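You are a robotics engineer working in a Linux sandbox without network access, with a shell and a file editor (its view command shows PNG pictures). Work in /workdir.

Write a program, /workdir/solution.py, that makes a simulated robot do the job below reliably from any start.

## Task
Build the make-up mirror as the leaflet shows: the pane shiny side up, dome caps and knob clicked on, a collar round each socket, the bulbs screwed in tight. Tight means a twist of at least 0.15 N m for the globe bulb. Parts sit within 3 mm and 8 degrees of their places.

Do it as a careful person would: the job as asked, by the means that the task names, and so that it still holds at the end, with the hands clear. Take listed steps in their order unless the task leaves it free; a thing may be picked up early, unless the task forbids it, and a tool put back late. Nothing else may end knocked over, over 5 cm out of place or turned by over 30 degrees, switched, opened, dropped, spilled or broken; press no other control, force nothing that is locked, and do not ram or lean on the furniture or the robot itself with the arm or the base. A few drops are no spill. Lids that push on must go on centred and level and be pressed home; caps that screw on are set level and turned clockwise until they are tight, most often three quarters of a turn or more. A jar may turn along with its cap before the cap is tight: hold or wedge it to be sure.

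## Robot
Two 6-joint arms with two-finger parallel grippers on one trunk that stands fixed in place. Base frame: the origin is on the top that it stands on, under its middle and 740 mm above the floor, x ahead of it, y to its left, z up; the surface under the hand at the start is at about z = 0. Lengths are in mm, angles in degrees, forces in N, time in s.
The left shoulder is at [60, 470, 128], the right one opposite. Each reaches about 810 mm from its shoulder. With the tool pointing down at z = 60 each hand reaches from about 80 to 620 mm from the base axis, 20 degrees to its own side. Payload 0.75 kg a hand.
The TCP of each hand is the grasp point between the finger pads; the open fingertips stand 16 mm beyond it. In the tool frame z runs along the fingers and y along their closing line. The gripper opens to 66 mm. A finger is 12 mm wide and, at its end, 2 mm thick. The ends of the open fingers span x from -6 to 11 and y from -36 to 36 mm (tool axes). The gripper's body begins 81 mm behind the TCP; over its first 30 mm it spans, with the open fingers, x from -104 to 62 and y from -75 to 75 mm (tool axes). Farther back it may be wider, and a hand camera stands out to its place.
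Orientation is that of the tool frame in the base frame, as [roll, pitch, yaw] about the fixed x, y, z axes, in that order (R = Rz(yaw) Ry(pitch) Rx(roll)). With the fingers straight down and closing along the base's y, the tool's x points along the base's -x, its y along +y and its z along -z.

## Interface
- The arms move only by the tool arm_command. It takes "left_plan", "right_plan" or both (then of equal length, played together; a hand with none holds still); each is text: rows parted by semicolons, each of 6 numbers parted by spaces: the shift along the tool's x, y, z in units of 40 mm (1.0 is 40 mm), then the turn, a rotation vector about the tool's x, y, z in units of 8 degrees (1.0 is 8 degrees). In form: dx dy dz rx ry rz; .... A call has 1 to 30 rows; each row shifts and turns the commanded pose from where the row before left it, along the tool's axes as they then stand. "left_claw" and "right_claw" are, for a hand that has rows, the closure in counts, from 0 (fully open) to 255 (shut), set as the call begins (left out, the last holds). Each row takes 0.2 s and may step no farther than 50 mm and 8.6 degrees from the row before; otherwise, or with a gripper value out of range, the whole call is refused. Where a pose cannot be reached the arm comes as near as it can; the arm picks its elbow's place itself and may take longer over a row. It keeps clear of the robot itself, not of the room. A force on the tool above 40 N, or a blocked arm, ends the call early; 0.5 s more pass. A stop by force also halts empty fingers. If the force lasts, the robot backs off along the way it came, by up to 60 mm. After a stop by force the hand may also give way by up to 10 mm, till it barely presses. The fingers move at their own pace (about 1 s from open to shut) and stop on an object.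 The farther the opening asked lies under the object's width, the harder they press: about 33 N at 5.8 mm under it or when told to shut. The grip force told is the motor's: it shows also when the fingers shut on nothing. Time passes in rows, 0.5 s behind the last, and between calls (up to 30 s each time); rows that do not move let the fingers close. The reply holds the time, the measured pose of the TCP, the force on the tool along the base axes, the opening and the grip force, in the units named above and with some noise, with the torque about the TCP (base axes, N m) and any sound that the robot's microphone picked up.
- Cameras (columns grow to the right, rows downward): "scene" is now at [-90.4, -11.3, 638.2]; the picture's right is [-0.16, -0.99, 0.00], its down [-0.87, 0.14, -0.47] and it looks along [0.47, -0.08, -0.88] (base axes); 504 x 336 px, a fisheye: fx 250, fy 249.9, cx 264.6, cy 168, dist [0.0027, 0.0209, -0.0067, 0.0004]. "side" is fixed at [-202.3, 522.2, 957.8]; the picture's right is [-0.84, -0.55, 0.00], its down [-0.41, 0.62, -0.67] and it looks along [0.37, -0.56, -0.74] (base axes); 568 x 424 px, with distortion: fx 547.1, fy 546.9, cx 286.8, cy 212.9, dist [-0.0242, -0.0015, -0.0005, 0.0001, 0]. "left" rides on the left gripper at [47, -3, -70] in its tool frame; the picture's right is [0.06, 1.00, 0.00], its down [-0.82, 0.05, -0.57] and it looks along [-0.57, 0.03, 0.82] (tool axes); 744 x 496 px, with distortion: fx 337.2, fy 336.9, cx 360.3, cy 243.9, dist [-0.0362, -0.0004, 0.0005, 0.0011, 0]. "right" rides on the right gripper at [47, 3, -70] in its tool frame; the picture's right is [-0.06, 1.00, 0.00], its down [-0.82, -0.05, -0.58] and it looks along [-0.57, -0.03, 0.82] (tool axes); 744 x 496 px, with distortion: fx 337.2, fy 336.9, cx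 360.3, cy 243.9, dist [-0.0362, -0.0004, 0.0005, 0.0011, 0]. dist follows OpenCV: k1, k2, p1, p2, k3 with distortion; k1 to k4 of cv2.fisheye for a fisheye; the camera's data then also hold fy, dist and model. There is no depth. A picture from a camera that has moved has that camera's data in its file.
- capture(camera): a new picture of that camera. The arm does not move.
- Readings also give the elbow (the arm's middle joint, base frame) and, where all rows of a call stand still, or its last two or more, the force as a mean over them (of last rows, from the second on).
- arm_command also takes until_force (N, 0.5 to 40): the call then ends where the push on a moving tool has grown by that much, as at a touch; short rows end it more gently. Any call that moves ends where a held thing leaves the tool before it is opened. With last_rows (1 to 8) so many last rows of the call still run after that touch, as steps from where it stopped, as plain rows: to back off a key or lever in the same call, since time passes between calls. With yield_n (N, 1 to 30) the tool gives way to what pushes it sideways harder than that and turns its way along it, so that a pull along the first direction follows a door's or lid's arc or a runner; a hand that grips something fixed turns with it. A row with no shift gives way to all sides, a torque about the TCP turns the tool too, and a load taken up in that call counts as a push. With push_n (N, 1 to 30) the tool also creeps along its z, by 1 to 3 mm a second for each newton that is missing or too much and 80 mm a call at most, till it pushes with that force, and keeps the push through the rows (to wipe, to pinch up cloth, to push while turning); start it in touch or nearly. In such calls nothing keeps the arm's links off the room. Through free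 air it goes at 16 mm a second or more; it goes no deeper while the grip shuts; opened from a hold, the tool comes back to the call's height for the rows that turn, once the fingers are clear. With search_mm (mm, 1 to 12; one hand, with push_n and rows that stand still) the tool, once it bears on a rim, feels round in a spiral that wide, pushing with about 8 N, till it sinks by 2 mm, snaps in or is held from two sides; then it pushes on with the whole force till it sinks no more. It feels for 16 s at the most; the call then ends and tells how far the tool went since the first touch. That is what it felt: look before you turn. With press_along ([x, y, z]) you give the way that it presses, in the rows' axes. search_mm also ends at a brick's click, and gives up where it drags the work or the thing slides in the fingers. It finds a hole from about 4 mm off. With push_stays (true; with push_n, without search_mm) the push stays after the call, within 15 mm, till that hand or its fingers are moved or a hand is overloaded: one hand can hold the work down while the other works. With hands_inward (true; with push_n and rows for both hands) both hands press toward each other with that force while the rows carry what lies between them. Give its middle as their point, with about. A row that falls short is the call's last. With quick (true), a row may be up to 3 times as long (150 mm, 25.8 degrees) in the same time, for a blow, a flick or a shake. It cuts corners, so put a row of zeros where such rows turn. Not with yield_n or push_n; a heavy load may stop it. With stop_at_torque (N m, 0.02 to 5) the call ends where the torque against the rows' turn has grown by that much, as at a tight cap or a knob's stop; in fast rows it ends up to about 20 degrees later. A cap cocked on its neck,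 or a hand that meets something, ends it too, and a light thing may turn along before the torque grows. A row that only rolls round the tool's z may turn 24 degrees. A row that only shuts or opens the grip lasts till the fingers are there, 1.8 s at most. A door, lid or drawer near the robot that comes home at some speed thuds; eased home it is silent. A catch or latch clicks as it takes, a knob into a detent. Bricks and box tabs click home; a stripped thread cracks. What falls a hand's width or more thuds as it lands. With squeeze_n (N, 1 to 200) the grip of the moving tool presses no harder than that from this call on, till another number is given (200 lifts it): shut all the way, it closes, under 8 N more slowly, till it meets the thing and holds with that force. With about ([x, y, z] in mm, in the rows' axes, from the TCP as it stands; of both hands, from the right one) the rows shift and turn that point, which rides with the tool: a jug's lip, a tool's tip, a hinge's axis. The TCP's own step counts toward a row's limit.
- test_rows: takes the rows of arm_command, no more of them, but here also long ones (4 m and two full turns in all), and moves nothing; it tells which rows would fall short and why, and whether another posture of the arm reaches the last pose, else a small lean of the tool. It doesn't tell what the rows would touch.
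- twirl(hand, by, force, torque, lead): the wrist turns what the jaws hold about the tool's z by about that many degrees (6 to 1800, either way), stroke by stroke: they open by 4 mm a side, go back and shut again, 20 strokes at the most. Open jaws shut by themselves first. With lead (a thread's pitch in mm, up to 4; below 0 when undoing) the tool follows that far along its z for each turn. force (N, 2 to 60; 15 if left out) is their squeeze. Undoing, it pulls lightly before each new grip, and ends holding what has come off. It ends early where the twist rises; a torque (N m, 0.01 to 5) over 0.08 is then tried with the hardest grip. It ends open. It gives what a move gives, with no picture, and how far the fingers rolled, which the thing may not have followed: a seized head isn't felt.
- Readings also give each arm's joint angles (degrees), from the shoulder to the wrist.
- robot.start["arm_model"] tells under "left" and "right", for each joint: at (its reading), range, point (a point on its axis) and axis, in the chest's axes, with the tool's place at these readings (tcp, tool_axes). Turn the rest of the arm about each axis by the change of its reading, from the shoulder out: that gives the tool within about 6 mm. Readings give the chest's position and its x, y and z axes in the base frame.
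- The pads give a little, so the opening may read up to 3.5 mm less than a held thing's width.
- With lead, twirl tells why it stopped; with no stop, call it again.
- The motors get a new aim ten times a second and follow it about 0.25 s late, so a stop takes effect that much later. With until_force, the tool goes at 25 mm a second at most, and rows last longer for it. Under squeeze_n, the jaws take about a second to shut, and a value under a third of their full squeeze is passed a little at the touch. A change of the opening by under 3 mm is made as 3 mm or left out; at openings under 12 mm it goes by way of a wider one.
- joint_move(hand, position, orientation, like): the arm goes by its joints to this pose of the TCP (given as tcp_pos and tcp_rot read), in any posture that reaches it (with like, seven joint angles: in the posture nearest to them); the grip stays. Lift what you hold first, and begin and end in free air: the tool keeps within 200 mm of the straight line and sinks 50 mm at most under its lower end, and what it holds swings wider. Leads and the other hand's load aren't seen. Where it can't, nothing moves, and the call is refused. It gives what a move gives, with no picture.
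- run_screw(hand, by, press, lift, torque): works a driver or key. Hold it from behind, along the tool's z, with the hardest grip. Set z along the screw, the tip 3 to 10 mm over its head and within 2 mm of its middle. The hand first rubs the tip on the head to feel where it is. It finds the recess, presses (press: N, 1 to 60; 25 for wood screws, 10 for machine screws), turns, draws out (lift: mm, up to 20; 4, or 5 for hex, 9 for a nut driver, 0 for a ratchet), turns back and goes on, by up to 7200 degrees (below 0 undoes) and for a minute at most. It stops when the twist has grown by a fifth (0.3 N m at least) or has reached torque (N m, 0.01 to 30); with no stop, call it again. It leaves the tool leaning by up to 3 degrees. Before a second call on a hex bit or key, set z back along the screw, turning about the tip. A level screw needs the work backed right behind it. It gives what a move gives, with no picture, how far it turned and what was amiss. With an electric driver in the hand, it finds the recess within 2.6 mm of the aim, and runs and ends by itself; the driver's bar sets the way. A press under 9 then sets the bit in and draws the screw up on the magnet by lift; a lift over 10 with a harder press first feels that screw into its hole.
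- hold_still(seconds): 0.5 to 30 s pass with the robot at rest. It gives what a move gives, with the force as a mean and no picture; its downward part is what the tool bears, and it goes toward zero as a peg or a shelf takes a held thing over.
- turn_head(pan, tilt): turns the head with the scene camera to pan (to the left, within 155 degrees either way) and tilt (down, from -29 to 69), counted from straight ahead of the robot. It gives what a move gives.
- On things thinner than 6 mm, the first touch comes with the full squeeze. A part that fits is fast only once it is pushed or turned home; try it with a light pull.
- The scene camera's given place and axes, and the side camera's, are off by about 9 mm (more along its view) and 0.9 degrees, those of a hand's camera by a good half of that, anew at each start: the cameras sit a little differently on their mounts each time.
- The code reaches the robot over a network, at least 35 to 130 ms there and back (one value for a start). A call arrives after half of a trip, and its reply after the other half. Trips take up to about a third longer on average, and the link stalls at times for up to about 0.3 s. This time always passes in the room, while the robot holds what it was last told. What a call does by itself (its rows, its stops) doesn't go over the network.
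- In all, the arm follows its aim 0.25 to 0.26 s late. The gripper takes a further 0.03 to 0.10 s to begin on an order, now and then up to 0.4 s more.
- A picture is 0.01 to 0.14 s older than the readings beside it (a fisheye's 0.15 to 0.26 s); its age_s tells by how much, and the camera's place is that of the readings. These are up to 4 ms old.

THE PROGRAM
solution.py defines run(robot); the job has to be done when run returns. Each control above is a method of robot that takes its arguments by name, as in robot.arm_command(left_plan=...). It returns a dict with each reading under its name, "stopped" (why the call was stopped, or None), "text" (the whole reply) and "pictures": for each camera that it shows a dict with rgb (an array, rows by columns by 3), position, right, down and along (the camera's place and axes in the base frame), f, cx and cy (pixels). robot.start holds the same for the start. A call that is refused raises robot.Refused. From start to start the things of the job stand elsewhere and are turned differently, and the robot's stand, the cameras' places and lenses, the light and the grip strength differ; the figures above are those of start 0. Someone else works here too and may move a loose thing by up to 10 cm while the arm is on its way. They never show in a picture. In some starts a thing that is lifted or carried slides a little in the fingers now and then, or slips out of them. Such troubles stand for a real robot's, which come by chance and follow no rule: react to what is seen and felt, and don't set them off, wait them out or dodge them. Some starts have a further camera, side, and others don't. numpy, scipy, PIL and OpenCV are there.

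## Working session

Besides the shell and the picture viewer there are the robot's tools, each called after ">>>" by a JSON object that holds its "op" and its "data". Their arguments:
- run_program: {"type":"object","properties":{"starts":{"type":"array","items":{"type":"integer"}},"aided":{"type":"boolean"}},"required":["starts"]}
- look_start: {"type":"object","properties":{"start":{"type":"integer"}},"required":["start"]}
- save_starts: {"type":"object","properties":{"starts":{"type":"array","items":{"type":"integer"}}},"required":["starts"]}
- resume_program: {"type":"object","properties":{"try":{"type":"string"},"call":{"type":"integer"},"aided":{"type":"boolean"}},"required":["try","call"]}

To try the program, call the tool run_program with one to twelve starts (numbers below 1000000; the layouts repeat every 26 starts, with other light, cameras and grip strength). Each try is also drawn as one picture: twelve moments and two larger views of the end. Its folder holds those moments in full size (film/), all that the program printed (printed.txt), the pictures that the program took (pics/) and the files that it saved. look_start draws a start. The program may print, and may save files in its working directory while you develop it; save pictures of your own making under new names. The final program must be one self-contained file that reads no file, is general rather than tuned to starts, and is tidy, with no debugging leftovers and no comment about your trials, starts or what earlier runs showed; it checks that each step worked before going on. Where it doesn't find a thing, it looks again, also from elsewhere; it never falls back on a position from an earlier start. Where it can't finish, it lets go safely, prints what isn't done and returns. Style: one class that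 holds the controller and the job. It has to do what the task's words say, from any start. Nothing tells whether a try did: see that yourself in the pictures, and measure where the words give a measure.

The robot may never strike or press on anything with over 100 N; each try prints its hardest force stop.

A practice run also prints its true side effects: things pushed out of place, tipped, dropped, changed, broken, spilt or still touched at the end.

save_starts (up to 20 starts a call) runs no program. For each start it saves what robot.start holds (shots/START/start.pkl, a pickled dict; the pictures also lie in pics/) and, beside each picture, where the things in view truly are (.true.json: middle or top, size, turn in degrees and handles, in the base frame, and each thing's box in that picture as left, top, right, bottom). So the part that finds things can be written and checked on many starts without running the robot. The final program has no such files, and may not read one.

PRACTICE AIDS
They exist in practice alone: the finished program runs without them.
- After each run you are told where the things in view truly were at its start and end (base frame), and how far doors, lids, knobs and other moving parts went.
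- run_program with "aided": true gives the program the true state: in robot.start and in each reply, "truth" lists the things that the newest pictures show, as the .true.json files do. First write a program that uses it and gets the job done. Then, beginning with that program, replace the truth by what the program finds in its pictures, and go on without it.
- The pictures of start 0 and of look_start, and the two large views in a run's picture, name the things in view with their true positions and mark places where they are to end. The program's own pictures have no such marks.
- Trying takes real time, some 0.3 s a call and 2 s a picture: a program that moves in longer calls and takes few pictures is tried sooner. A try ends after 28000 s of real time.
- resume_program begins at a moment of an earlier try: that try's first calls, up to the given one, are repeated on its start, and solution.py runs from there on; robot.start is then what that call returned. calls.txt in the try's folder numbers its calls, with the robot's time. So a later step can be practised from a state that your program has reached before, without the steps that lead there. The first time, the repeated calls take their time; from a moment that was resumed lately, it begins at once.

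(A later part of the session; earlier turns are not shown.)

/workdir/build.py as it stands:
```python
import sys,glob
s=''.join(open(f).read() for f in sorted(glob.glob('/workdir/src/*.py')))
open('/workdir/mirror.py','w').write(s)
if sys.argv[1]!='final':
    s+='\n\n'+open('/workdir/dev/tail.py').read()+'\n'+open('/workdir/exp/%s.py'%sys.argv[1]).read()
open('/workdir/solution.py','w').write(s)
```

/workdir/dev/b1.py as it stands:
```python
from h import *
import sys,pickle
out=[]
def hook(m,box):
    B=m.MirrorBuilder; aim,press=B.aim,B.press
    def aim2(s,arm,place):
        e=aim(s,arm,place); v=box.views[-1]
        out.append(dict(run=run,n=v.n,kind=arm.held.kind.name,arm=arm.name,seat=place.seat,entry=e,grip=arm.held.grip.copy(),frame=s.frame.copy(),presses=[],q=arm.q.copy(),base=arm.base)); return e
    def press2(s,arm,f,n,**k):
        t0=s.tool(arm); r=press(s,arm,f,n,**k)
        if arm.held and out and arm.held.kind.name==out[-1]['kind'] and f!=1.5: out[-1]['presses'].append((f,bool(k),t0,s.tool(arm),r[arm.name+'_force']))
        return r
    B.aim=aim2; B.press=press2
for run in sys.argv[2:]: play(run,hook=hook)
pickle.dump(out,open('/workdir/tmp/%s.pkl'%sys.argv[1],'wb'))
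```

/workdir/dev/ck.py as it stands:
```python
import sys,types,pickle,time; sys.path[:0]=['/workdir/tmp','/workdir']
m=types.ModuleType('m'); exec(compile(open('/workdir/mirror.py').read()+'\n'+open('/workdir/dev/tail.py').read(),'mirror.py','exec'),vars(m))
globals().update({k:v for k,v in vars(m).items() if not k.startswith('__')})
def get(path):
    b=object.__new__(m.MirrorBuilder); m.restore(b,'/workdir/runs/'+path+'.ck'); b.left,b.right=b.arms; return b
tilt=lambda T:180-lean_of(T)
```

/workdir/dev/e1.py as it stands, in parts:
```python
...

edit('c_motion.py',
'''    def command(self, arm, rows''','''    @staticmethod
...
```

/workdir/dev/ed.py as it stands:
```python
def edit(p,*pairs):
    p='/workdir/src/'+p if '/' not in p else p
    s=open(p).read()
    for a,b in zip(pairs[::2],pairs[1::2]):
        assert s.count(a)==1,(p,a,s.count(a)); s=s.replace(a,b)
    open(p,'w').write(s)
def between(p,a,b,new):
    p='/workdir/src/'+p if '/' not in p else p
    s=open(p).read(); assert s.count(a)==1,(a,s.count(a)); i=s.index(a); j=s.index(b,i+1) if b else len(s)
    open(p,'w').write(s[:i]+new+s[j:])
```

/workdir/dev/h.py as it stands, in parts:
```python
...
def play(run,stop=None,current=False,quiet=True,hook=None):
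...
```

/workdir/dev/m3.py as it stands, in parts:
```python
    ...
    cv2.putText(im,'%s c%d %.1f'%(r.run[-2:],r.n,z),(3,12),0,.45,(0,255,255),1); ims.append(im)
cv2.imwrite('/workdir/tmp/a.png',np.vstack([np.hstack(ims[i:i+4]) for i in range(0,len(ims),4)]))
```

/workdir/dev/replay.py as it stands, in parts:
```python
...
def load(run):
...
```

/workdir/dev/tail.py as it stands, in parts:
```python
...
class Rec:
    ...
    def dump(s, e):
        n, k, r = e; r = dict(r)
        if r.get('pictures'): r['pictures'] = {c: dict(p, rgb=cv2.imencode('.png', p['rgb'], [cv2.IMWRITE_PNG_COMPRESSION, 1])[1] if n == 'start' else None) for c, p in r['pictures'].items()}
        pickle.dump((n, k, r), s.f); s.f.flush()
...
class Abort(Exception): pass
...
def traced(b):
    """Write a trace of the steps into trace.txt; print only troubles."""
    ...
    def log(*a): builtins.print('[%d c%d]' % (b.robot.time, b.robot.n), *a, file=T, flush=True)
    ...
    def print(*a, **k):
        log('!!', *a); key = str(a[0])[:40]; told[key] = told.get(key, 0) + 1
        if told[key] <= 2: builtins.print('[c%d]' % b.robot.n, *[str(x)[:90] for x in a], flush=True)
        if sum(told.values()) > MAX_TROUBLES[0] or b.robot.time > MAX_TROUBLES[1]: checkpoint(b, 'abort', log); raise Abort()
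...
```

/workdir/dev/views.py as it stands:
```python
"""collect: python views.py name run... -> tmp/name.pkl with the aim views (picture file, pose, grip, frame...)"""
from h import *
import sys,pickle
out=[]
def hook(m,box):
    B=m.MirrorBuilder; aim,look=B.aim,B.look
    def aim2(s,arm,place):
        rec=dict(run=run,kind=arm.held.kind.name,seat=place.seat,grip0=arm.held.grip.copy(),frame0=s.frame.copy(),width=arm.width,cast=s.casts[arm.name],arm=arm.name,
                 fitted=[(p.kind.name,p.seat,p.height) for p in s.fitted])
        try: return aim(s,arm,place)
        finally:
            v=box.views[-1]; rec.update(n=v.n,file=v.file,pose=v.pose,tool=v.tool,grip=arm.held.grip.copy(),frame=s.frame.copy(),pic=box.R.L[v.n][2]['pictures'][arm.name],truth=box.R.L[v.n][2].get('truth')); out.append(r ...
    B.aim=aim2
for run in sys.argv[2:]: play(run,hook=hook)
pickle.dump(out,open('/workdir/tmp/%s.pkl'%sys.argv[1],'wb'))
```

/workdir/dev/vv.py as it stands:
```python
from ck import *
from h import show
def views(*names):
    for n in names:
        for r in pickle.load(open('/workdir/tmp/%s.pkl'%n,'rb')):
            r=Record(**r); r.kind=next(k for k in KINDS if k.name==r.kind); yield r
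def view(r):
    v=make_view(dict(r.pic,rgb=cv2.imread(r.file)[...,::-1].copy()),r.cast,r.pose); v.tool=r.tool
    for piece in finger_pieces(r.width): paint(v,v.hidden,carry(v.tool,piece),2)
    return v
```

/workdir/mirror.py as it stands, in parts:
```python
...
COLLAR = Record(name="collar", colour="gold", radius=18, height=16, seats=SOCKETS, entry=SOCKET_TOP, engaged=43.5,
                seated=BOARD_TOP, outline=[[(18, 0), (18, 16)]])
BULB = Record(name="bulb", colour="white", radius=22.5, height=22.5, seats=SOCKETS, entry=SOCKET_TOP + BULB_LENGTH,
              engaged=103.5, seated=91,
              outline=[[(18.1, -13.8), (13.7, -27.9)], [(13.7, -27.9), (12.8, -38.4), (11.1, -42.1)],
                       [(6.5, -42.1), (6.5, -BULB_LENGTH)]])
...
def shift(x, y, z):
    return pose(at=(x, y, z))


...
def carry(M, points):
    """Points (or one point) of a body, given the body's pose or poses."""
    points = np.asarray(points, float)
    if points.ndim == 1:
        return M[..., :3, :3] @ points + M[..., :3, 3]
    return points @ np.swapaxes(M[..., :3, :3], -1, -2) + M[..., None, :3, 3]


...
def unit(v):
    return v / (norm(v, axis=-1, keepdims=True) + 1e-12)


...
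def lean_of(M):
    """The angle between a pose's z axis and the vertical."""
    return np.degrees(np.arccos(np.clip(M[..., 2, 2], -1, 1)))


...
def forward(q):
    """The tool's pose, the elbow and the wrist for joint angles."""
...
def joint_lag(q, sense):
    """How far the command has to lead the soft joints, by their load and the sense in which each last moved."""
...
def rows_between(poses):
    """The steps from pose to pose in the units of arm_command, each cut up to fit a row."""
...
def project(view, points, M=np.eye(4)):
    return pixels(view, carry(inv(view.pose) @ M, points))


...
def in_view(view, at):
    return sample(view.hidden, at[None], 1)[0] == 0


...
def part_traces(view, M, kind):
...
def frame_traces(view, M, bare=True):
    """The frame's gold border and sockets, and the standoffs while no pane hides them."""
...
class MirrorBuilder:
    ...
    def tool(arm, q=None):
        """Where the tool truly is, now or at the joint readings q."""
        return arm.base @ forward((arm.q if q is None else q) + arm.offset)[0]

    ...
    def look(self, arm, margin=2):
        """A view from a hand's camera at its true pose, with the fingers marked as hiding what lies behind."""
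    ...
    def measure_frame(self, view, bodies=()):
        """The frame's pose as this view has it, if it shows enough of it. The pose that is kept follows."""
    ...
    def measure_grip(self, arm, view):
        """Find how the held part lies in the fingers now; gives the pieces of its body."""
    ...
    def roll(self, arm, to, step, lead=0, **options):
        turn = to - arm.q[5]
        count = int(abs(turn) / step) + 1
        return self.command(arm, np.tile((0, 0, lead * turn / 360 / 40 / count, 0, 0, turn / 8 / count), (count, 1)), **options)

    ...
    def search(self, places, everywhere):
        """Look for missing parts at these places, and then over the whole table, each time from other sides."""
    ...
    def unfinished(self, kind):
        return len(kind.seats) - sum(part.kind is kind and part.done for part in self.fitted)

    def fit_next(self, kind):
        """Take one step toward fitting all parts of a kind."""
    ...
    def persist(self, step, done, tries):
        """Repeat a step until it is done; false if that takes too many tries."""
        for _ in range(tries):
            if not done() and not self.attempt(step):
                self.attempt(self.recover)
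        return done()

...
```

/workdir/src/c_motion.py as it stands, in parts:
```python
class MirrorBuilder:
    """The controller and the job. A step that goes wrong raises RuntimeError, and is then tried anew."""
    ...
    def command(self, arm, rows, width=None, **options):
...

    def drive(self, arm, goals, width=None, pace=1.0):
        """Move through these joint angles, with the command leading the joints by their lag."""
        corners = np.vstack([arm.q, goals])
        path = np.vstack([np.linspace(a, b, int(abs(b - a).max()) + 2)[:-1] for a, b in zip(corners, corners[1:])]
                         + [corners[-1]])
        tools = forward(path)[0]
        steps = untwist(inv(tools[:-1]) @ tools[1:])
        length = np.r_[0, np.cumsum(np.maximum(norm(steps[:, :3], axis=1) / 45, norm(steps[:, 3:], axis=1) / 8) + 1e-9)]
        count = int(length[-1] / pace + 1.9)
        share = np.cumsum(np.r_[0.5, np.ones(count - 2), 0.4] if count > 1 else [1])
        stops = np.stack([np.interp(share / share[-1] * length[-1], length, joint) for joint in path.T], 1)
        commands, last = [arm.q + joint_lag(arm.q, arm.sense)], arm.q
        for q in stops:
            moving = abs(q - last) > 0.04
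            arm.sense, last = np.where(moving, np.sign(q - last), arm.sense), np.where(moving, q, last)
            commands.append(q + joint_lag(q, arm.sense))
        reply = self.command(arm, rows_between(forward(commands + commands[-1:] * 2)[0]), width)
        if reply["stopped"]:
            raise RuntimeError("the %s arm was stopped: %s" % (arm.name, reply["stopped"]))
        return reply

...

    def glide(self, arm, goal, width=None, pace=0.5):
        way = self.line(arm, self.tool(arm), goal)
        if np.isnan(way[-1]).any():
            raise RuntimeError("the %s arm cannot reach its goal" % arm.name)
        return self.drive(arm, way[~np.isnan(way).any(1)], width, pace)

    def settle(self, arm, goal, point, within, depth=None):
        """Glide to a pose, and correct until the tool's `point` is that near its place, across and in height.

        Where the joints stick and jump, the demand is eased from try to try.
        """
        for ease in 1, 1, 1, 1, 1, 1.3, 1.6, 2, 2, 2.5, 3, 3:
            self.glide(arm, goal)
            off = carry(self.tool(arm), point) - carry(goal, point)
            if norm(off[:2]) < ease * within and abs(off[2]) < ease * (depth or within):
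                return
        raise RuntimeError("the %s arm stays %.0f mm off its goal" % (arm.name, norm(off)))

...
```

```bash
cd /workdir/dev; export OMP_NUM_THREADS=1; cat > b6.py <<'E'
from h import *
out=[]
def hook(m,box):
    B=m.MirrorBuilder; gg,roll,si=B.grip_globe,B.roll,B.screw_in; st={}
    def si2(s,part): st['n']=0; return si(s,part)
    def gg2(s,arm,sq):
        q0=arm.q.copy(); z0=s.tool(arm)[2,3]; r=gg(s,arm,sq); st['n']+=1
        if st['n']==1: out.append([run,box.R.n,q0,arm.sense.copy(),arm.q-q0,s.tool(arm)[2,3]-z0,180-m.lean_of(s.tool(arm)),z0,[]])
        return r
    def roll2(s,arm,*a,**k):
        r=roll(s,arm,*a,**k); out[-1][-1].append(s.tool(arm)[2,3]-out[-1][-2]); return r
    B.grip_globe=gg2; B.roll=roll2; B.screw_in=si2
for run in sys.argv[1:]: play(run,hook=hook)
for o in out: print(o[0][-2:],o[1],'q',o[2][1:3].round(),'lean %.0f'%o[6],'sense',o[3][1:3].astype(int),'dq',o[4][1:3].round(2),'dz %.1f'%o[5],'z0 %.0f'%o[7],np.round(o[8][:6],0).astype(int))
E
(python b6.py 020_start52 020_start53 020_start50 > ../tmp/o1 & python b6.py 020_start61 020_start55 020_start51 > ../tmp/o2; wait); cat ../tmp/o1 ../tmp/o2
```

```text
52 659 q [39. 55.] lean 1 sense [-1 -1] dq [-0.27 -0.41] dz 4.6 z0 105 [4 7 5 6 4 2]
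52 742 q [30. 70.] lean 0 sense [1 1] dq [0.05 0.69] dz -4.0 z0 105 [ -7  -9 -12 -12 -16 -16]
52 852 q [  1. 113.] lean 0 sense [-1  1] dq [-0.02  0.07] dz -0.2 z0 104 [-2 -2 -4 -4 -6 -6]
52 918 q [-10. 126.] lean 0 sense [1 1] dq [0.24 0.2 ] dz -2.1 z0 105 [ -5  -6  -9  -9 -12 -12]
52 1054 q [13. 97.] lean 0 sense [ 1 -1] dq [ 0.28 -0.48] dz 0.4 z0 104 [ -3  -3  -7  -6 -10 -10]
52 1147 q [52. 31.] lean 3 sense [-1 -1] dq [-0.41 -0.57] dz 7.1 z0 105 [14  9]
53 566 q [52. 30.] lean 1 sense [ 1 -1] dq [ 0.62 -0.02] dz -6.1 z0 105 [-10  -7 -13 -12 -19 -17]
53 616 q [36. 60.] lean 0 sense [1 1] dq [0.01 0.04] dz -0.3 z0 103 [ -4  -6 -10 -10 -14 -14]
53 668 q [27. 74.] lean 0 sense [1 1] dq [ 0.25 -0.02] dz -2.0 z0 104 [ -6  -7 -11 -10 -13 -15]
53 764 q [ -2. 117.] lean 0 sense [-1  1] dq [-0.13  0.13] dz 0.1 z0 104 [-2 -2 -4 -3 -6 -6]
53 824 q [19. 89.] lean 0 sense [1 1] dq [0.17 0.15] dz -2.1 z0 103 [ -5  -6  -9  -9 -12 -12]
53 923 q [  7. 105.] lean 0 sense [-1  1] dq [-0.05  0.05] dz 0.1 z0 105 [-2 -2 -4 -4 -5 -5]
50 687 q [46. 43.] lean 0 sense [-1  1] dq [-0.21  0.  ] dz 2.0 z0 105 [-2 -1 -2 -1 -3 -4]
50 739 q [32. 68.] lean 0 sense [1 1] dq [0.04 0.26] dz -1.7 z0 104 [ -5  -6  -9  -9 -12 -13]
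50 806 q [40. 54.] lean 0 sense [ 1 -1] dq [ 0.15 -0.31] dz 0.2 z0 103 [-3 -3 -5 -6 -8 -9]
50 900 q [12. 98.] lean 0 sense [1 1] dq [0.09 0.24] dz -1.8 z0 104 [ -5  -6  -9  -8 -11 -11]
50 983 q [-13. 129.] lean 0 sense [1 1] dq [0.07 0.02] dz -0.4 z0 103 [ -3  -4  -8  -8 -10 -11]
50 1070 q [ -1. 116.] lean 0 sense [ 1 -1] dq [ 0.26 -0.29] dz -0.1 z0 105 [-3 -3 -6 -6 -9 -9]
61 659 q [22. 82.] lean 0 sense [-1  1] dq [-0.06  0.04] dz 0.3 z0 105 [-2 -1 -3 -1 -3 -3]
61 716 q [29. 72.] lean 0 sense [ 1 -1] dq [ 0.02 -0.09] dz 0.3 z0 104 [ -2  -2  -5  -7 -10 -10]
61 841 q [18. 90.] lean 0 sense [ 1 -1] dq [ 0.1  -0.18] dz 0.1 z0 105 [ -4  -4  -8  -8 -12 -12]
61 893 q [  8. 104.] lean 0 sense [-1  1] dq [-0.11  0.17] dz -0.1 z0 104 [-2 -1 -3 -3 -5 -5]
61 975 q [32. 66.] lean 0 sense [ 1 -1] dq [-0.01 -0.01] dz 0.1 z0 105 [ -2  -2  -5  -5  -9 -10]
61 1045 q [15. 95.] lean 0 sense [ 1 -1] dq [ 0.08 -0.16] dz 0.2 z0 103 [-3 -2 -6 -6 -9 -9]
55 608 q [40. 54.] lean 0 sense [ 1 -1] dq [ 0.08 -0.16] dz 0.1 z0 104 [ -2  -3  -6  -7 -10  -9]
55 670 q [ -3. 118.] lean 0 sense [1 1] dq [0.26 0.02] dz -1.5 z0 104 [ -4  -5  -8  -8 -11 -11]
55 718 q [29. 72.] lean 0 sense [1 1] dq [ 0.22 -0.08] dz -1.5 z0 103 [ -5  -5  -8 -10 -13 -14]
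55 765 q [22. 84.] lean 0 sense [1 1] dq [0.03 0.02] dz -0.3 z0 105 [ -3  -5  -8  -9 -12 -14]
55 816 q [  6. 107.] lean 0 sense [1 1] dq [0.13 0.06] dz -1.1 z0 103 [ -4  -4  -7  -8 -10 -10]
55 915 q [17. 92.] lean 0 sense [-1  1] dq [-0.18  0.3 ] dz -0.1 z0 104 [-2 -2 -3 -3 -5 -5]
51 636 q [32. 66.] lean 0 sense [ 1 -1] dq [ 0.42 -0.6 ] dz -0.6 z0 105 [ -3  -4  -6  -6  -9 -11]
51 710 q [23. 83.] lean 0 sense [1 1] dq [0.01 0.24] dz -1.3 z0 104 [ -4  -5  -8 -10 -12 -12]
51 777 q [49. 36.] lean 0 sense [-1  1] dq [-0.43 -0.05] dz 4.5 z0 104 [ 2  0 -1  0 -4 -1]
51 857 q [  6. 107.] lean 0 sense [-1  1] dq [-0.24  0.21] dz 0.5 z0 103 [-1 -1 -2 -2 -4 -4]
51 928 q [15. 94.] lean 0 sense [ 1 -1] dq [ 0.01 -0.03] dz 0.1 z0 105 [ -3  -4  -7  -8 -11 -11]
51 1006 q [26. 77.] lean 0 sense [ 1 -1] dq [ 0.23 -0.41] dz 0.2 z0 103 [-2 -3 -6 -6 -8 -9]
```

```bash
cd /workdir; export OMP_NUM_THREADS=1; cat > dev/ins.py <<'E'
import re,sys,glob
for f in sorted(glob.glob('/workdir/runs/%s_*/trace.txt'%sys.argv[1])):
    out={}; kind=None
    for l in open(f):
        m=re.search(r'\] plan (\w+)',l)
        if m: kind=m.group(1)
        m=re.search(r'\] press (3|4) +(\{.search_mm.: \d\})? *\[([^\]]*)\]',l)
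        if m and kind:
            v=[float(x) for x in m.group(3).split()]
            out.setdefault(kind,[]).append(('.' if m.group(1)=='3' else 'S' if m.group(2) else 'p')+'%.0f'%v[2]+('*' if 'snap' in l else '')+('(%.0f)'%(v[0]**2+v[1]**2)**.5 if 2.9<(v[0]**2+v[1]**2)**.5<50 else ''))
        elif '!!' in l and kind: out.setdefault(kind,[]).append('! ')
        elif '] insert' in l: out[kind].append(' ')
        elif '] click' in l: out[kind].append('C' if 'True' in l else 'x')
    for k,v in out.items():
        if k in sys.argv[2:]: print(f.split('/')[-2][-2:],k,''.join(v)[:260])
E
python dev/ins.py 020 dome knob;  python dev/ins.py 020 collar; python dev/ins.py 020 bulb
```

```text
50 dome ! .55C .55C .55C .61.62.62.61.62.62.62S55C 
50 knob .46.46.46.46.46.46.46S36(3)C 
51 dome .55C .53*C .54C .57p57x! .53*C 
51 knob .46.46.37C 
52 dome .53*C .55C .55C .63.62.62.55C 
52 knob .45.45.35C 
53 dome .60.61.61.54C .62.62.62.62.62.61.62S54C .61.62.63.55C .59p54C 
53 knob .45p36C 
54 dome .62.61.60.60.61.60.62S53C .61.62.62(3).62.62.62.62S54C .58(3)p58(3)! .55C .56C 
54 knob .45.45.36C 
55 dome .55C .54C .62.62.62.61.62.61.61S54C .61.62.61.54C 
55 knob .45.38C 
56 dome .62.61.62.55C .53*C .55C ! .62.55C 
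56 knob .36C 
57 dome .55C .57p53*C .57p53*C .55C 
57 knob .44p35C 
58 dome .53C .55C .55C .62.60.54C 
58 knob .36C 
59 dome .60.54C .60.59p53C .59p53C .53C 
59 knob .35C 
60 dome .58p54C .62.62.55C .55x.86C .61.54C 
60 knob .39p36C 
61 dome .61.55C .62.53*C .61! .62.62(5).62.62(4).62.54C .54C 
61 knob .35C 
50 collar .49.49.38p31 .31 .50.32 .50.50.50S50! .50.50.50S50! .50.50.50S50(13)! .50.50.50S46p44! .50.50.50S50(11)! .50.49.50S50(11)! .50.42p32 .51.51.51S33(4) .50.50.50S49(9)! .50.50.50S41p40 
51 collar .37p32 .50.51.50S32 .50.50.36p32 .51(6).51.50S50(7)! .51(5).51.50(4)S50(5)! .50.50.51(5)S50(4)! .50.38p32 .43p38 .50.50.36p32 
52 collar .50.50.50S44p44 .50.39p32 .51.51.51S34 .50.50.50S32 .50.50(4).50S49! .50.50.50S33 .34 
53 collar .37p31 .49.49.49S46(10)p46(11)! .49.49.49S33(3) .49.49.49S49(5)! .32 .39p32 .49.49.49S30 .50.50.50S34(3) 
54 collar .50(4).32 .50.50.50S50(9)! .49.50.50S32 .38p32 .50.50.39p32 .40p33 .51(5).49.41p38 
55 collar .50.36p31 .33 .49.31 .50.50.50S44p44! .50.50.50S48(15)! .50.50.50S37p36(3) .49.49.50S32(5) .50.39p32 
56 collar .32 .39p32 .31 .37p31 .49.49.50S31 .49.49.40p31 
57 collar .49.49.49S31 .49.37p31 .49.49.49S32(3) .32 .50.50.50S32(4) .36p31(3) 
58 collar .49.49.50S32 .49.49.32 .31 .43p31(4) .36p36 .36p31 
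59 collar .50.49.50S48! .50.49.49S31 .49.37p31 .49.36p31 .49.49.40p32 .42p31(3) .37p31 
60 collar .50.49.50S33 .50(4).50.50S32 .32 .39p33 ! .50.48p32 .50.50.41p32 
61 collar .50.50.50S43(4)p42(4)! .49.34 .50.49.49S40p39 .50.39p32 .49.49.49S31 .50.49.41p37 .50.49(3).49S32 
50 bulb .100 .100 .100 .107.108.107S100(3) .107.107.107S100(4) .107.107.107S100 ! 
51 bulb .100 .106.105.106S100 .105.105.100 .106.100 ! .101 .102 ! 
52 bulb .108.108.108S107(3)! .108.107.108S108(12)! .108.108.108S108(11)! .106.101 .106.103p101 .108.106.108S104(7)p104(7)! .107.107.107S101 .106.105.101 .108.108.108S106(4)! .108.108.108S105(10)! .108.108.108S101(4) .102 ! ! ! ! ! ! ! ! 
53 bulb ! .105p100 .102p100 .101 ! .106.107.105p100 .105p100 ! .106.105.106S100 ! 
54 bulb .102 .100 .100 .108.108.108S101 .100 .108.108.108S102(5) ! 
55 bulb .99 .108.108.107S100 .101 .100 .101 ! ! .107.107.107S100(4) ! 
56 bulb .100 .103p100 .100 .105p99 .101 .104p100 ! 
57 bulb .99 .105p99 .104p99 .104p99 .104p99 .99(3) ! 
58 bulb .101 .99 .99 .103p100 .105.99 .100 ! 
59 bulb .107.107.107S101(4) .106.104p99 .99 .106.105p100 ! .104p99 .102 ! 
60 bulb .100 .105.104p100 .100 .101 .101 ! .104p101 ! 
61 bulb .108.107.108S104(8)p104(8)! ! .108.108.107S104(8)p104(9)! .100 .99 .108.108.108S107(3)! .108.108.108S100(11)! .107.107.107S100 .100 .107.107.107(3)S101(4) .100 ! 
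```

```bash
cd /workdir/dev; export OMP_NUM_THREADS=1; (python views.py v3 020_start50 020_start51 020_start53 & python views.py v4 020_start52 020_start61 020_start55; wait); (python b1.py b3 020_start50 020_start51 020_start53 & python b1.py b4 020_start52 020_start61 020_start55; wait); cat > m4.py <<'E'
from vv import *
D={(d['run'],d['n']):d for n in ('b3','b4') for d in pickle.load(open('/workdir/tmp/%s.pkl'%n,'rb'))}
for r in views('v3','v4'):
    d=D.get((r.run,r.n))
    if not d or not d['presses'] or r.kind.name[:4] not in sys.argv[1:]: continue
    P=[p for p in d['presses'] if 3<=p[0]<=4]
    tip=np.array([0,0,-57.5 if r.kind is BULB else 0]); seat=carry(d['entry']@d['grip'],tip)
    y=unit(d['entry'][:3,1]*(1,1,0)); x=np.cross((0,0,1),y); x*=np.sign(x@d['entry'][:3,0]); H=np.array([x,y,(0,0,1)]).T
    f=lambda T:(carry(T@d['grip'],tip)-seat)@H
    g=r.grip
    print(r.run[-2:],r.n,r.arm[0],'s%d'%r.seat,'q',d['q'][1:].round().astype(int),'grip',g[:3,3].round(1),'%.0f %.1f'%(np.degrees(np.arctan2(g[0,2],-g[2,2])),np.degrees(g[1,2])),'fz %.1f'%r.frame[2,3],' '.join(('S' if p[1] else '')+'(%.1f,%.1f,%.0f)'%tuple(f(p[3])) for p in P if p[0]==3 or p[1]))
E
python m4.py coll | cut -c1-170
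```

```text
50 307 r s4 q [ 45  47   0  81 -15] grip [ 5.2  0.1 17.8] -8 -0.1 fz 0.0 (-0.0,0.2,-1) (-0.6,0.4,-0) (-0.5,-1.4,-12)
50 336 r s5 q [ 37  62   5  79 108] grip [ 2.7  0.1 17.6] 7 -0.1 fz 0.0 (-0.2,0.6,-19)
50 352 r s3 q [ 36  65   5  65 153] grip [ 2.8  0.  18.2] 16 -0.0 fz 0.0 (2.1,-1.3,-0) (1.5,1.4,-18)
50 380 l s2 q [  8 111   5  84  13] grip [ 0.3  0.1 17.6] 24 -0.2 fz 0.0 (0.3,-0.3,-0) (0.6,-0.1,-0) (-0.5,1.0,-0) S(0.2,0.6,-0)
50 397 l s2 q [  4 117  13  80  31] grip [ 0.2  0.1 17.7] 24 -0.2 fz 0.0 (1.3,-0.4,-1) (0.1,-0.8,-1) (-0.2,0.8,-1) S(1.2,2.2,-1)
50 415 l s1 q [ 14 103  16  81  40] grip [ 0.1  0.1 17.6] 25 -0.3 fz 0.0 (-0.2,0.0,-0) (0.9,0.0,-0) (0.2,0.8,-1) S(12.2,3.5,-1)
50 455 l s1 q [  4 113   0  64  26] grip [ 2.5  0.2 16.7] 0 -0.0 fz 0.0 (0.6,0.0,-1) (0.8,-0.1,-1) (0.1,1.2,-1) S(-0.5,0.7,-4)
50 494 l s0 q [20 92 16 78 56] grip [ 1.9  0.1 17.7] 15 0.0 fz 0.0 (0.0,0.3,-1) (0.9,-0.6,-1) (-0.1,0.7,-1) S(9.3,6.0,-1)
50 521 l s0 q [24 84  8 84 34] grip [ 1.4  0.2 18.1] 16 0.2 fz 0.0 (0.5,0.2,-1) (-0.1,0.2,-1) (0.1,1.1,-1) S(8.4,7.2,-1)
50 551 l s2 q [  3 116  -1  77  -1] grip [ 1.6  0.2 17.8] 16 0.5 fz 0.0 (0.2,-0.8,-1) (-0.1,-0.4,-9)
50 573 l s0 q [ 31  80 -25 101 145] grip [ 8.2  0.1 17.8] -41 0.2 fz 0.0 (-0.2,-0.2,1) (-0.1,-0.0,1) (0.6,0.0,1) S(-3.8,0.5,-17)
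50 619 l s1 q [ -5 125  -3  44  11] grip [ 3.3  0.2 19. ] -15 -0.1 fz 0.0 (-0.3,1.2,-1) (-1.0,0.6,-1) (-1.5,1.7,-1) S(6.4,-5.9,-2)
50 641 l s1 q [ -3 123 -16  52  61] grip [ 3.4  0.1 18.3] -13 -0.0 fz 0.0 (0.1,0.1,-0) (-0.8,-0.1,-0) (-0.3,1.9,-0) S(-2.2,0.0,-9)
51 269 r s5 q [27 78  0 75  8] grip [ 2.8 -0.2 17.8] -0 0.5 fz 0.0 (-1.7,0.6,-14)
51 293 r s4 q [ 37  61   0  82 -28] grip [ 2.3 -0.2 17.2] -0 0.2 fz 0.0 (-0.3,0.4,0) (-0.4,0.2,0) (-0.2,-1.0,0) S(-2.0,-1.9,-18)
51 335 r s3 q [45 48  1 79 -6] grip [ 2.9 -0.1 17.4] -8 -0.1 fz 0.0 (-1.3,-1.3,-1) (0.3,0.7,-1) (-0.9,-0.6,-15)
51 380 r s2 q [ 49  46   8  55 165] grip [-0.2 -0.1 17.3] 32 -0.1 fz 0.0 (6.2,1.5,-0) (1.9,1.3,-0) (1.4,1.9,-0) S(6.7,-0.1,-1)
51 413 r s2 q [ 51  42  14  58 151] grip [ 0.4 -0.2 17.1] 35 0.3 fz 0.0 (3.2,3.8,0) (2.4,1.4,-0) (3.6,2.1,-0) S(5.3,1.2,-0)
51 458 r s2 q [  48   52  -24   47 -143] grip [ 0.  -0.2 16.7] 39 1.7 fz 0.0 (0.8,-0.3,0) (1.8,-0.7,0) (4.7,-1.6,0) S(4.4,-1.1,-0)
51 504 l s2 q [21 89 -1 85 -4] grip [ 2.4  0.1 18. ] 15 0.1 fz 0.0 (-1.0,-0.1,0) (-0.3,-0.1,-12)
51 547 l s0 q [ 28  77  -1  76 -87] grip [ 2.8  0.1 18.4] -1 -0.4 fz 0.0 (0.2,-1.6,-8)
51 584 l s1 q [ 16  95  -1  69 -93] grip [ 2.6  0.  17.7] -0 -0.0 fz 0.0 (0.4,-0.2,-1) (-1.0,-0.5,-1) (-0.7,-0.9,-15)
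53 282 r s5 q [33 69  1 78 -8] grip [ 3.8 -0.1 18.5] -0 0.1 fz 0.0 (-0.0,0.9,-12)
53 305 r s4 q [ 41  54   2  84 -16] grip [ 3.2 -0.1 18.4] -0 0.4 fz 0.0 (0.4,0.5,-1) (0.1,-0.2,-1) (-2.4,-1.2,-1) S(-10.2,-0.0,-4)
53 347 r s4 q [ 29  77  15  61 -54] grip [ 4.9  0.1 17.5] -18 -1.5 fz 0.0 (-0.1,-0.7,-0) (-0.8,-0.1,-0) (-0.5,-1.2,-0) S(-2.8,1.5,-17)
53 386 r s3 q [ 48  41   6  83 -34] grip [ 4.  -0.1 19.4] -7 0.1 fz 0.0 (-1.9,-0.8,-1) (-0.6,-0.2,-1) (-1.4,-2.2,-0) S(-4.0,-3.4,-0)
53 414 r s3 q [49 40  2 83 -3] grip [ 4.2  0.  19.4] -9 -0.6 fz 0.0 (-0.2,1.2,-18)
53 435 l s0 q [ 29  77 -10  85 -50] grip [ 2.1  0.1 17.6] 16 0.2 fz 0.0 (-0.8,-0.4,-11)
53 457 l s1 q [ 21  97 -29  89 136] grip [ 8.3  0.1 19.8] -37 -0.1 fz 0.0 (0.0,1.3,-1) (0.1,-0.8,-1) (-0.1,0.6,-1) S(-2.4,-1.7,-20)
53 501 l s2 q [  1 118  -1  70 155] grip [ 6.   0.1 16.8] -8 -0.2 fz 0.0 (0.1,0.6,-1) (0.5,-0.7,-1) (1.5,-0.4,-1) S(0.8,-2.9,-17)
52 277 r s4 q [  3 115   2  63 -80] grip [ 2.6 -0.1 17. ] -0 0.1 fz 0.0 (-0.9,-0.0,-1) (-0.4,-0.7,-1) (0.5,-0.9,-1) S(-0.7,-0.9,-6)
52 309 r s3 q [ 17  95   3  69 -39] grip [ 2.9 -0.1 17.7] -0 0.4 fz 0.0 (0.4,0.5,-1) (-2.0,1.0,-12)
52 339 r s5 q [ 20 100  -7  97 -14] grip [-1.1 -0.  16.5] 37 0.1 fz 0.0 (0.8,-0.8,1) (0.5,-0.2,1) (0.4,-0.6,1) S(-2.1,0.3,-16)
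52 366 r s2 q [ 16 100  23  48 127] grip [ 0.6 -0.1 18.4] 24 -0.3 fz 0.0 (0.6,0.5,-0) (0.5,1.2,-0) (1.9,1.2,-0) S(-0.2,-2.2,-18)
52 410 r s0 q [ 33  70  11  64 145] grip [ 2.9 -0.1 18.4] 16 -0.2 fz 0.0 (1.0,1.5,-1) (3.3,3.0,-0) (1.3,1.6,-1) S(-1.9,0.4,-2)
52 451 r s1 q [ 24  85  10  57 152] grip [ 2.3 -0.1 17.3] 17 0.1 fz 0.0 (-0.1,0.4,-0) (0.9,0.9,-0) (1.3,0.8,-0) S(0.7,-1.5,-17)
52 508 r s0 q [53 33  2 87  3] grip [ 3.  -0.1 18.4] -8 -0.5 fz 0.0 (-1.2,0.3,-17)
61 288 r s5 q [ 10 104   2  67 -54] grip [ 2.6  0.1 16.9] 0 -0.3 fz 0.0 (0.2,0.3,-1) (-0.3,-0.2,-1) (0.2,-0.3,-1) S(-3.8,1.6,-7)
61 327 l s0 q [36 63 -4 76  4] grip [ 9.5 -0.1 19.6] -5 -0.3 fz 0.0 (-1.7,-0.1,-2) (0.2,-1.3,-16)
61 360 r s4 q [ 20  89   2  71 -53] grip [ 5.2  0.1 18.8] -1 0.1 fz 0.0 (-0.3,1.0,-0) (-0.1,-0.3,-1) (0.3,-1.6,-0) S(-0.3,1.8,-10)
61 401 r s5 q [17 94  4 78 11] grip [ 1.6  0.1 17.2] 8 0.1 fz 0.0 (-1.4,0.9,-1) (0.0,0.1,-11)
61 436 r s3 q [ 39  58  -2  92 -29] grip [ 2.5  0.  17.7] 8 0.3 fz 0.0 (0.0,-0.3,-1) (0.3,0.7,-1) (-1.3,-0.7,-1) S(-1.4,1.8,-19)
61 476 r s2 q [ 38  60   9  69 153] grip [ 0.9  0.  17.9] 16 0.4 fz 0.0 (0.4,0.3,-1) (2.6,-0.3,-2) (-1.2,0.4,-10)
61 521 r s1 q [ 36  69  17  47 149] grip [-1.2  0.  17.9] 32 -0.6 fz 0.0 (1.9,-0.2,-1) (3.2,-0.5,-1) (1.6,0.3,-1) S(-1.1,-0.5,-18)
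55 336 r s5 q [ 21  88   2  71 114] grip [ 3.6  0.1 17.3] -0 0.1 fz 0.0 (0.7,0.6,-1) (0.0,1.0,-14)
55 358 r s4 q [ 27  78   1  74 116] grip [ 4.2  0.  17. ] 1 0.1 fz 0.0 (-0.8,0.3,-17)
55 374 r s3 q [ 37  61   2  81 119] grip [ 3.5  0.  17.1] 0 0.0 fz 0.0 (0.4,0.2,-1) (-0.2,0.5,-19)
55 406 l s0 q [ 30  81 -33  93 129] grip [ 7.6  0.  17.6] -40 0.1 fz 0.0 (-0.4,-0.2,0) (-0.5,-0.1,0) (0.7,0.3,1) S(2.3,-1.0,-5)
55 431 l s1 q [  9 107 -13  70 123] grip [ 2.2 -0.1 18.9] -13 1.3 fz 0.0 (-0.5,0.3,-1) (-0.3,-0.2,-1) (-0.2,-0.3,-1) S(14.5,-3.4,-2)
55 463 l s2 q [  0 119  -5  69 157] grip [ 1.7 -0.  18.4] -8 1.5 fz 0.0 (0.3,0.3,-1) (-0.0,-0.5,-1) (0.2,-0.1,-1) S(-2.9,0.4,-14)
55 510 l s0 q [ 19  93 -18  72 101] grip [ 2.3  0.1 20.1] -15 0.1 fz 0.0 (0.2,-0.5,-1) (0.3,-0.6,-1) (0.8,0.4,-1) S(-4.2,-1.7,-19)
55 561 l s1 q [ 19  96 -20  82 -47] grip [ 1.4  0.  18.4] 24 -0.0 fz 0.0 (0.5,-0.9,-0) (0.6,0.1,-11)
```

```bash
cd /workdir/dev; export OMP_NUM_THREADS=1; cat > m5.py <<'E'
from vv import *
want=[a.split(':') for a in sys.argv[2:]]; S=int(sys.argv[1]); Z=250/S
ims=[]
for r in views('v3','v4'):
    if [r.run[-2:],str(r.n)] not in want: continue
    v=view(r); M=v.tool@r.grip; seat=r.frame@shift(*r.kind.seats[r.seat],50)
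    c=(project(v,carry(M,(0,0,-50 if r.kind is BULB else 8)))*2+project(v,seat[:3,3]))/3
    x0,y0=max(int(c[0])-S,0),max(int(c[1])-S,0)
    im=np.clip(v.image[...,::-1]-6,0,255).astype(np.uint8)[y0:y0+2*S,x0:x0+2*S]
    im=cv2.resize(im,None,fx=Z,fy=Z,interpolation=cv2.INTER_CUBIC)
    for tr,P,col in ((part_traces(v,M,r.kind),M,(0,255,0)),(frame_traces(v,r.frame,False),r.frame,(0,0,255))):
      for t in tr:
        if not len(t[0]): continue
        at=project(v,t[0],P)
        for u,f in zip(at,in_view(v,at)): cv2.circle(im,tuple(int(round(a*8)) for a in (u-(x0,y0))*Z+(Z-1)/2),8,col if f else (255,0,255),-1,cv2.LINE_AA,3)
    cv2.putText(im,'%s c%d'%(r.run[-2:],r.n),(3,12),0,.45,(0,255,255),1); ims.append(im[:498,:498])
while len(ims)%3: ims.append(ims[0]*0)
cv2.imwrite('/workdir/tmp/a.png',np.vstack([np.hstack(ims[i:i+3]) for i in range(0,len(ims),3)]))
E
python m5.py 115 50:380 50:415 50:494 50:619 55:431 53:435
```

```text
(no output)
```

View /workdir/tmp/a.png

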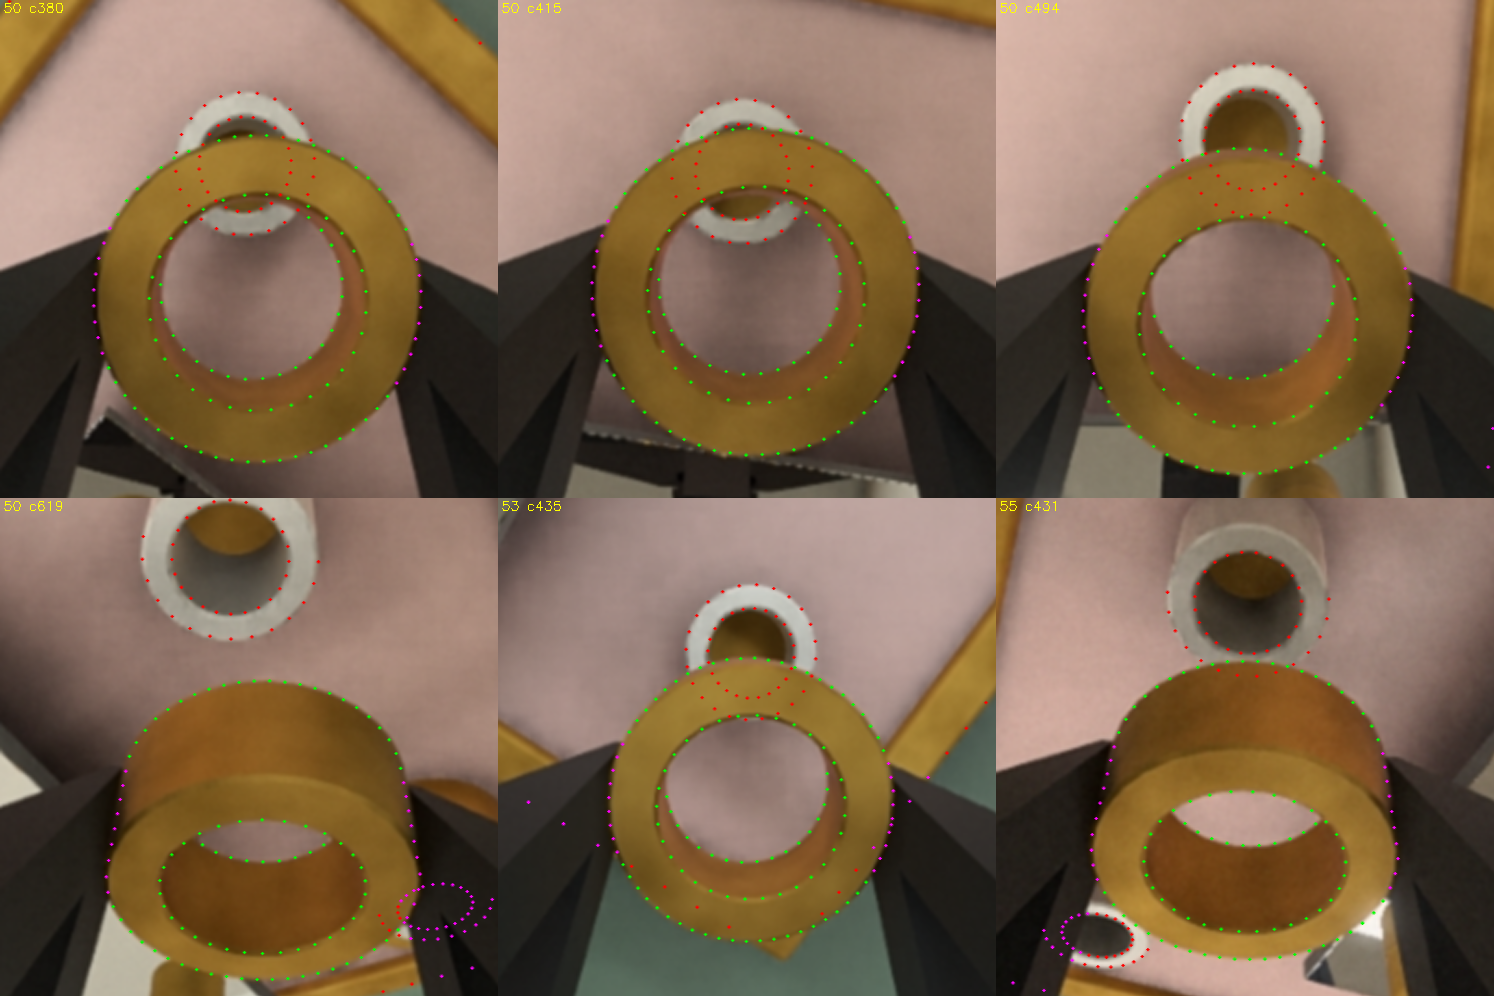

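```bash
cd /workdir/dev; export OMP_NUM_THREADS=1; python - <<'E'
from ed import *
edit('c_motion.py','''    def drive(self, arm, goals, width=None, pace=1.0):
        """Move through these joint angles, with the command leading the joints by their lag."""''','''    def drive(self, arm, goals, width=None, pace=1.0, rest=None):
        """Move through these joint angles, with the command leading the joints by their lag.

        rest: the share of the lead for friction that stays once the arm is there; under all of it the joints creep on.
        """''',
'''        reply = self.command(arm, rows_between(forward(commands + commands[-1:] * 2)[0]), width)
''','''        commands += commands[-1:] * 2
        if rest is not None:
            arm.sense = np.zeros(6) + rest
            commands += [commands[-1], stops[-1] + joint_lag(stops[-1], arm.sense)]
        reply = self.command(arm, rows_between(forward(commands)[0]), width)
''',
'''    def glide(self, arm, goal, width=None, pace=0.5):''','''    def glide(self, arm, goal, width=None, pace=0.5, rest=None):''',
'''any(1)], width, pace)''','''any(1)], width, pace, rest)''',
'''    def settle(self, arm, goal, point, within, depth=None):''','''    def settle(self, arm, goal, point, within, depth=None, rest=0):''',
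'''            self.glide(arm, goal)
            off =''','''            self.glide(arm, goal, rest=rest)
            off =''')
E
cat > ../exp/collars.py <<'E'
def run(robot):
    b = MirrorBuilder(Rec(robot)); log = traced(b); B = MirrorBuilder; data = []
    aim, settle, press = B.aim, B.settle, B.press; st = {}
    def see(s, arm, what):
        try:
            view = s.look(arm); g0 = arm.held.grip.copy(); f0 = s.frame.copy()
            f = s.measure_frame(view, s.measure_grip(arm, view))
            data.append(dict(what=what, n=s.robot.n, entry=st['entry'], seat=st['seat'], tool=view.tool, grip0=g0, grip=arm.held.grip.copy(), frame=f, q=view.q, sense=arm.sense.copy(), arm=arm.name, base=arm.base))
            arm.held.grip = g0; s.frame = f0; s.frame_in_doubt = False
            pickle.dump(data, open('data.pkl', 'wb'))
        except RuntimeError as e: log('see failed', e); s.frame_in_doubt = False
    def aim2(s, arm, place):
        st['entry'] = e = aim(s, arm, place); st['seat'] = place.seat; data.append(dict(what='aim', n=s.robot.n, q=arm.q.copy(), sense=arm.sense.copy())); return e
    def settle2(s, arm, goal, point, within, *a, **k):
        n = s.robot.n; settle(s, arm, goal, point, within, *a, **k); n = s.robot.n - n
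        if within == 0.5 and arm.held: see(s, arm, 'settled %d' % n)
    def press2(s, arm, f, n, **k):
        if f == 3 and arm.held: see(s, arm, 'glided')
        r = press(s, arm, f, n, **k)
        if (f == 3 or k) and arm.held: see(s, arm, 'search' if k else 'pressed')
        return r
    B.aim, B.settle, B.press = aim2, settle2, press2
    try:
        b.persist(b.prepare, lambda: b.right.calibrated, 4)
        b.persist(lambda: b.fit_next(COLLAR), lambda: not b.unfinished(COLLAR), 10)
    except Abort: pass
    except Exception: traceback.print_exc()
E
cd ..; python build.py collars
```

```text
(no output)
```

>>> {"op": "run_program", "data": {"starts": [50,51,55]}}

```text
start 50: the program ran to its end; ended at 434 s after 278 calls; force stops 0; side effects: none; picture: runs/021_start50/film.png
truly, at the start (base frame, mm): mirror frame middle [320.0, 160.0, 31.0], turned -96.0 degrees; mirror pane middle [462.0, 487.0, 33.0], turned -82.0 degrees; socket collar middle [95.0, 2.0, 8.0], turned -16.0 degrees; socket collar middle [70.0, -195.0, 8.0], turned 31.0 degrees; socket collar middle [85.0, -119.0, 8.0], turned 152.0 degrees; socket collar middle [576.0, -160.0, 8.0], turned -145.0 degrees; socket collar middle [202.0, -135.0, 8.0], turned -172.0 degrees; socket collar middle [244.0, -221.0, 8.0], turned -129.0 degrees; dome cap middle [194.0, 486.0, 8.0], turned -11.0 degrees; dome cap middle [95.0, 333.0, 8.0], turned -171.0 degrees; dome cap middle [99.0, 249.0, 8.0], turned -176.0 degrees; dome cap middle [311.0, 473.0, 8.0], turned -45.0 degrees; dimmer knob middle [267.0, 439.0, 9.0], turned 15.0 degrees; globe bulb middle [338.0, -215.0, 26.0], turned 179.0 degrees; globe bulb middle [378.0, -332.0, 18.0], turned -88.0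 degrees; globe bulb middle [156.0, -278.0, 18.0], turned 102.0 degrees
truly, at the end (base frame, mm): mirror frame middle [320.0, 160.0, 31.0], turned -96.0 degrees; mirror pane middle [462.0, 487.0, 33.0], turned -82.0 degrees; socket collar middle [334.0, 289.0, 40.0], turned -45.0 degrees; socket collar middle [254.0, 298.0, 40.0], turned 93.0 degrees; socket collar middle [413.0, 279.0, 40.0], turned 133.0 degrees; socket collar middle [386.0, 21.0, 40.0], turned -125.0 degrees; socket collar middle [305.0, 31.0, 40.0], turned -122.0 degrees; socket collar middle [226.0, 40.0, 40.0], turned -171.0 degrees; dome cap middle [194.0, 486.0, 8.0], turned -11.0 degrees; dome cap middle [95.0, 333.0, 8.0], turned -171.0 degrees; dome cap middle [99.0, 249.0, 8.0], turned -176.0 degrees; dome cap middle [311.0, 473.0, 8.0], turned -45.0 degrees; dimmer knob middle [267.0, 439.0, 9.0], turned 15.0 degrees; globe bulb middle [338.0, -215.0, 26.0], turned 179.0 degrees; globe bulb middle [378.0, -332.0, 18.0], turned -88.0 degrees; globe bulb middle [156.0, -278.0, 18.0], turned 102.0 degrees

start 51: the program ran to its end; ended at 557 s after 364 calls; force stops 0; side effects: none; picture: runs/021_start51/film.png
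truly, at the start (base frame, mm): mirror frame middle [376.0, 56.0, 31.0], turned -88.0 degrees; mirror pane middle [365.0, 346.0, 33.0], turned -93.0 degrees; socket collar middle [241.0, -314.0, 8.0], turned 90.0 degrees; socket collar middle [296.0, -170.0, 8.0], turned 125.0 degrees; socket collar middle [232.0, -185.0, 8.0], turned -13.0 degrees; socket collar middle [130.0, -193.0, 8.0], turned 16.0 degrees; socket collar middle [319.0, -414.0, 8.0], turned 118.0 degrees; socket collar middle [249.0, -437.0, 8.0], turned 36.0 degrees; dome cap middle [230.0, 286.0, 8.0], turned -68.0 degrees; dome cap middle [205.0, -16.0, 8.0], turned 162.0 degrees; dome cap middle [35.0, 91.0, 8.0], turned -94.0 degrees; dome cap middle [61.0, 201.0, 8.0], turned 143.0 degrees; dimmer knob middle [113.0, 67.0, 9.0], turned 96.0 degrees; globe bulb middle [315.0, -314.0, 18.0], turned -113.0 degrees; globe bulb middle [437.0, -460.0, 18.0], turned -37.0 degrees; globe bulb middle [39.0, -217.0, 18.0], turned 125.0 degrees
truly, at the end (base frame, mm): mirror frame middle [376.0, 56.0, 31.0], turned -88.0 degrees; mirror pane middle [365.0, 346.0, 33.0], turned -93.0 degrees; socket collar middle [459.0, -72.0, 40.0], turned 97.0 degrees; socket collar middle [300.0, -76.0, 40.0], turned 135.0 degrees; socket collar middle [380.0, -73.0, 40.0], turned -24.0 degrees; socket collar middle [292.0, 184.0, 40.0], turned -93.0 degrees; socket collar middle [370.0, 186.0, 40.0], turned -124.0 degrees; socket collar middle [451.0, 189.0, 40.0], turned 25.0 degrees; dome cap middle [230.0, 286.0, 8.0], turned -68.0 degrees; dome cap middle [205.0, -16.0, 8.0], turned 162.0 degrees; dome cap middle [35.0, 91.0, 8.0], turned -94.0 degrees; dome cap middle [61.0, 201.0, 8.0], turned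 143.0 degrees; dimmer knob middle [113.0, 67.0, 9.0], turned 96.0 degrees; globe bulb middle [315.0, -314.0, 18.0], turned -113.0 degrees; globe bulb middle [437.0, -460.0, 18.0], turned -37.0 degrees; globe bulb middle [39.0, -217.0, 18.0], turned 125.0 degrees
[c212] the right arm stays 5 mm off its goal

start 55: the program ran to its end; ended at 424 s after 263 calls; force stops 0; side effects: none; picture: runs/021_start55/film.png
truly, at the start (base frame, mm): mirror frame middle [317.0, 82.0, 31.0], turned -91.0 degrees; mirror pane middle [388.0, 436.0, 33.0], turned -90.0 degrees; socket collar middle [240.0, -228.0, 8.0], turned 172.0 degrees; socket collar middle [494.0, -393.0, 8.0], turned -168.0 degrees; socket collar middle [179.0, -198.0, 8.0], turned 38.0 degrees; socket collar middle [19.0, -219.0, 8.0], turned -42.0 degrees; socket collar middle [261.0, -158.0, 8.0], turned 74.0 degrees; socket collar middle [192.0, -328.0, 8.0], turned -140.0 degrees; dome cap middle [228.0, 397.0, 8.0], turned 82.0 degrees; dome cap middle [59.0, 245.0, 8.0], turned -20.0 degrees; dome cap middle [172.0, 337.0, 8.0], turned 158.0 degrees; dimmer knob middle [286.0, 306.0, 9.0], turned 57.0 degrees; globe bulb middle [99.0, -8.0, 18.0], turned -114.0 degrees; globe bulb middle [370.0, -376.0, 18.0], turned 119.0 degrees; globe bulb middle [94.0, -291.0, 18.0], turned 45.0 degrees; globe bulb middle [417.0, -146.0, 48.0], turned -90.0 degrees
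truly, at the end (base frame, mm): mirror frame middle [317.0, 82.0, 31.0], turned -90.0 degrees; mirror pane middle [388.0, 436.0, 33.0], turned -90.0 degrees; socket collar middle [315.0, -48.0, 40.0], turned -178.0 degrees; socket collar middle [396.0, -48.0, 40.0], turned -128.0 degrees; socket collar middle [236.0, -46.0, 40.0], turned 38.0 degrees; socket collar middle [-30.0, -243.0, 8.0], turned -44.0 degrees; socket collar middle [397.0, 211.0, 40.0], turned 115.0 degrees; socket collar middle [319.0, 213.0, 40.0], turned 121.0 degrees; dome cap middle [228.0, 397.0, 8.0], turned 82.0 degrees; dome cap middle [59.0, 245.0, 8.0], turned -20.0 degrees; dome cap middle [172.0, 337.0, 8.0], turned 158.0 degrees; dimmer knob middle [286.0, 306.0, 9.0], turned 57.0 degrees; globe bulb middle [99.0, -8.0, 18.0], turned -114.0 degrees; globe bulb middle [370.0, -376.0, 18.0], turned 119.0 degrees; globe bulb middle [94.0, -291.0, 18.0], turned 45.0 degrees; globe bulb middle [417.0, -146.0, 48.0], turned -90.0 degrees
[c191] the collar is no longer where it was
[c200] the collar is no longer where it was
```

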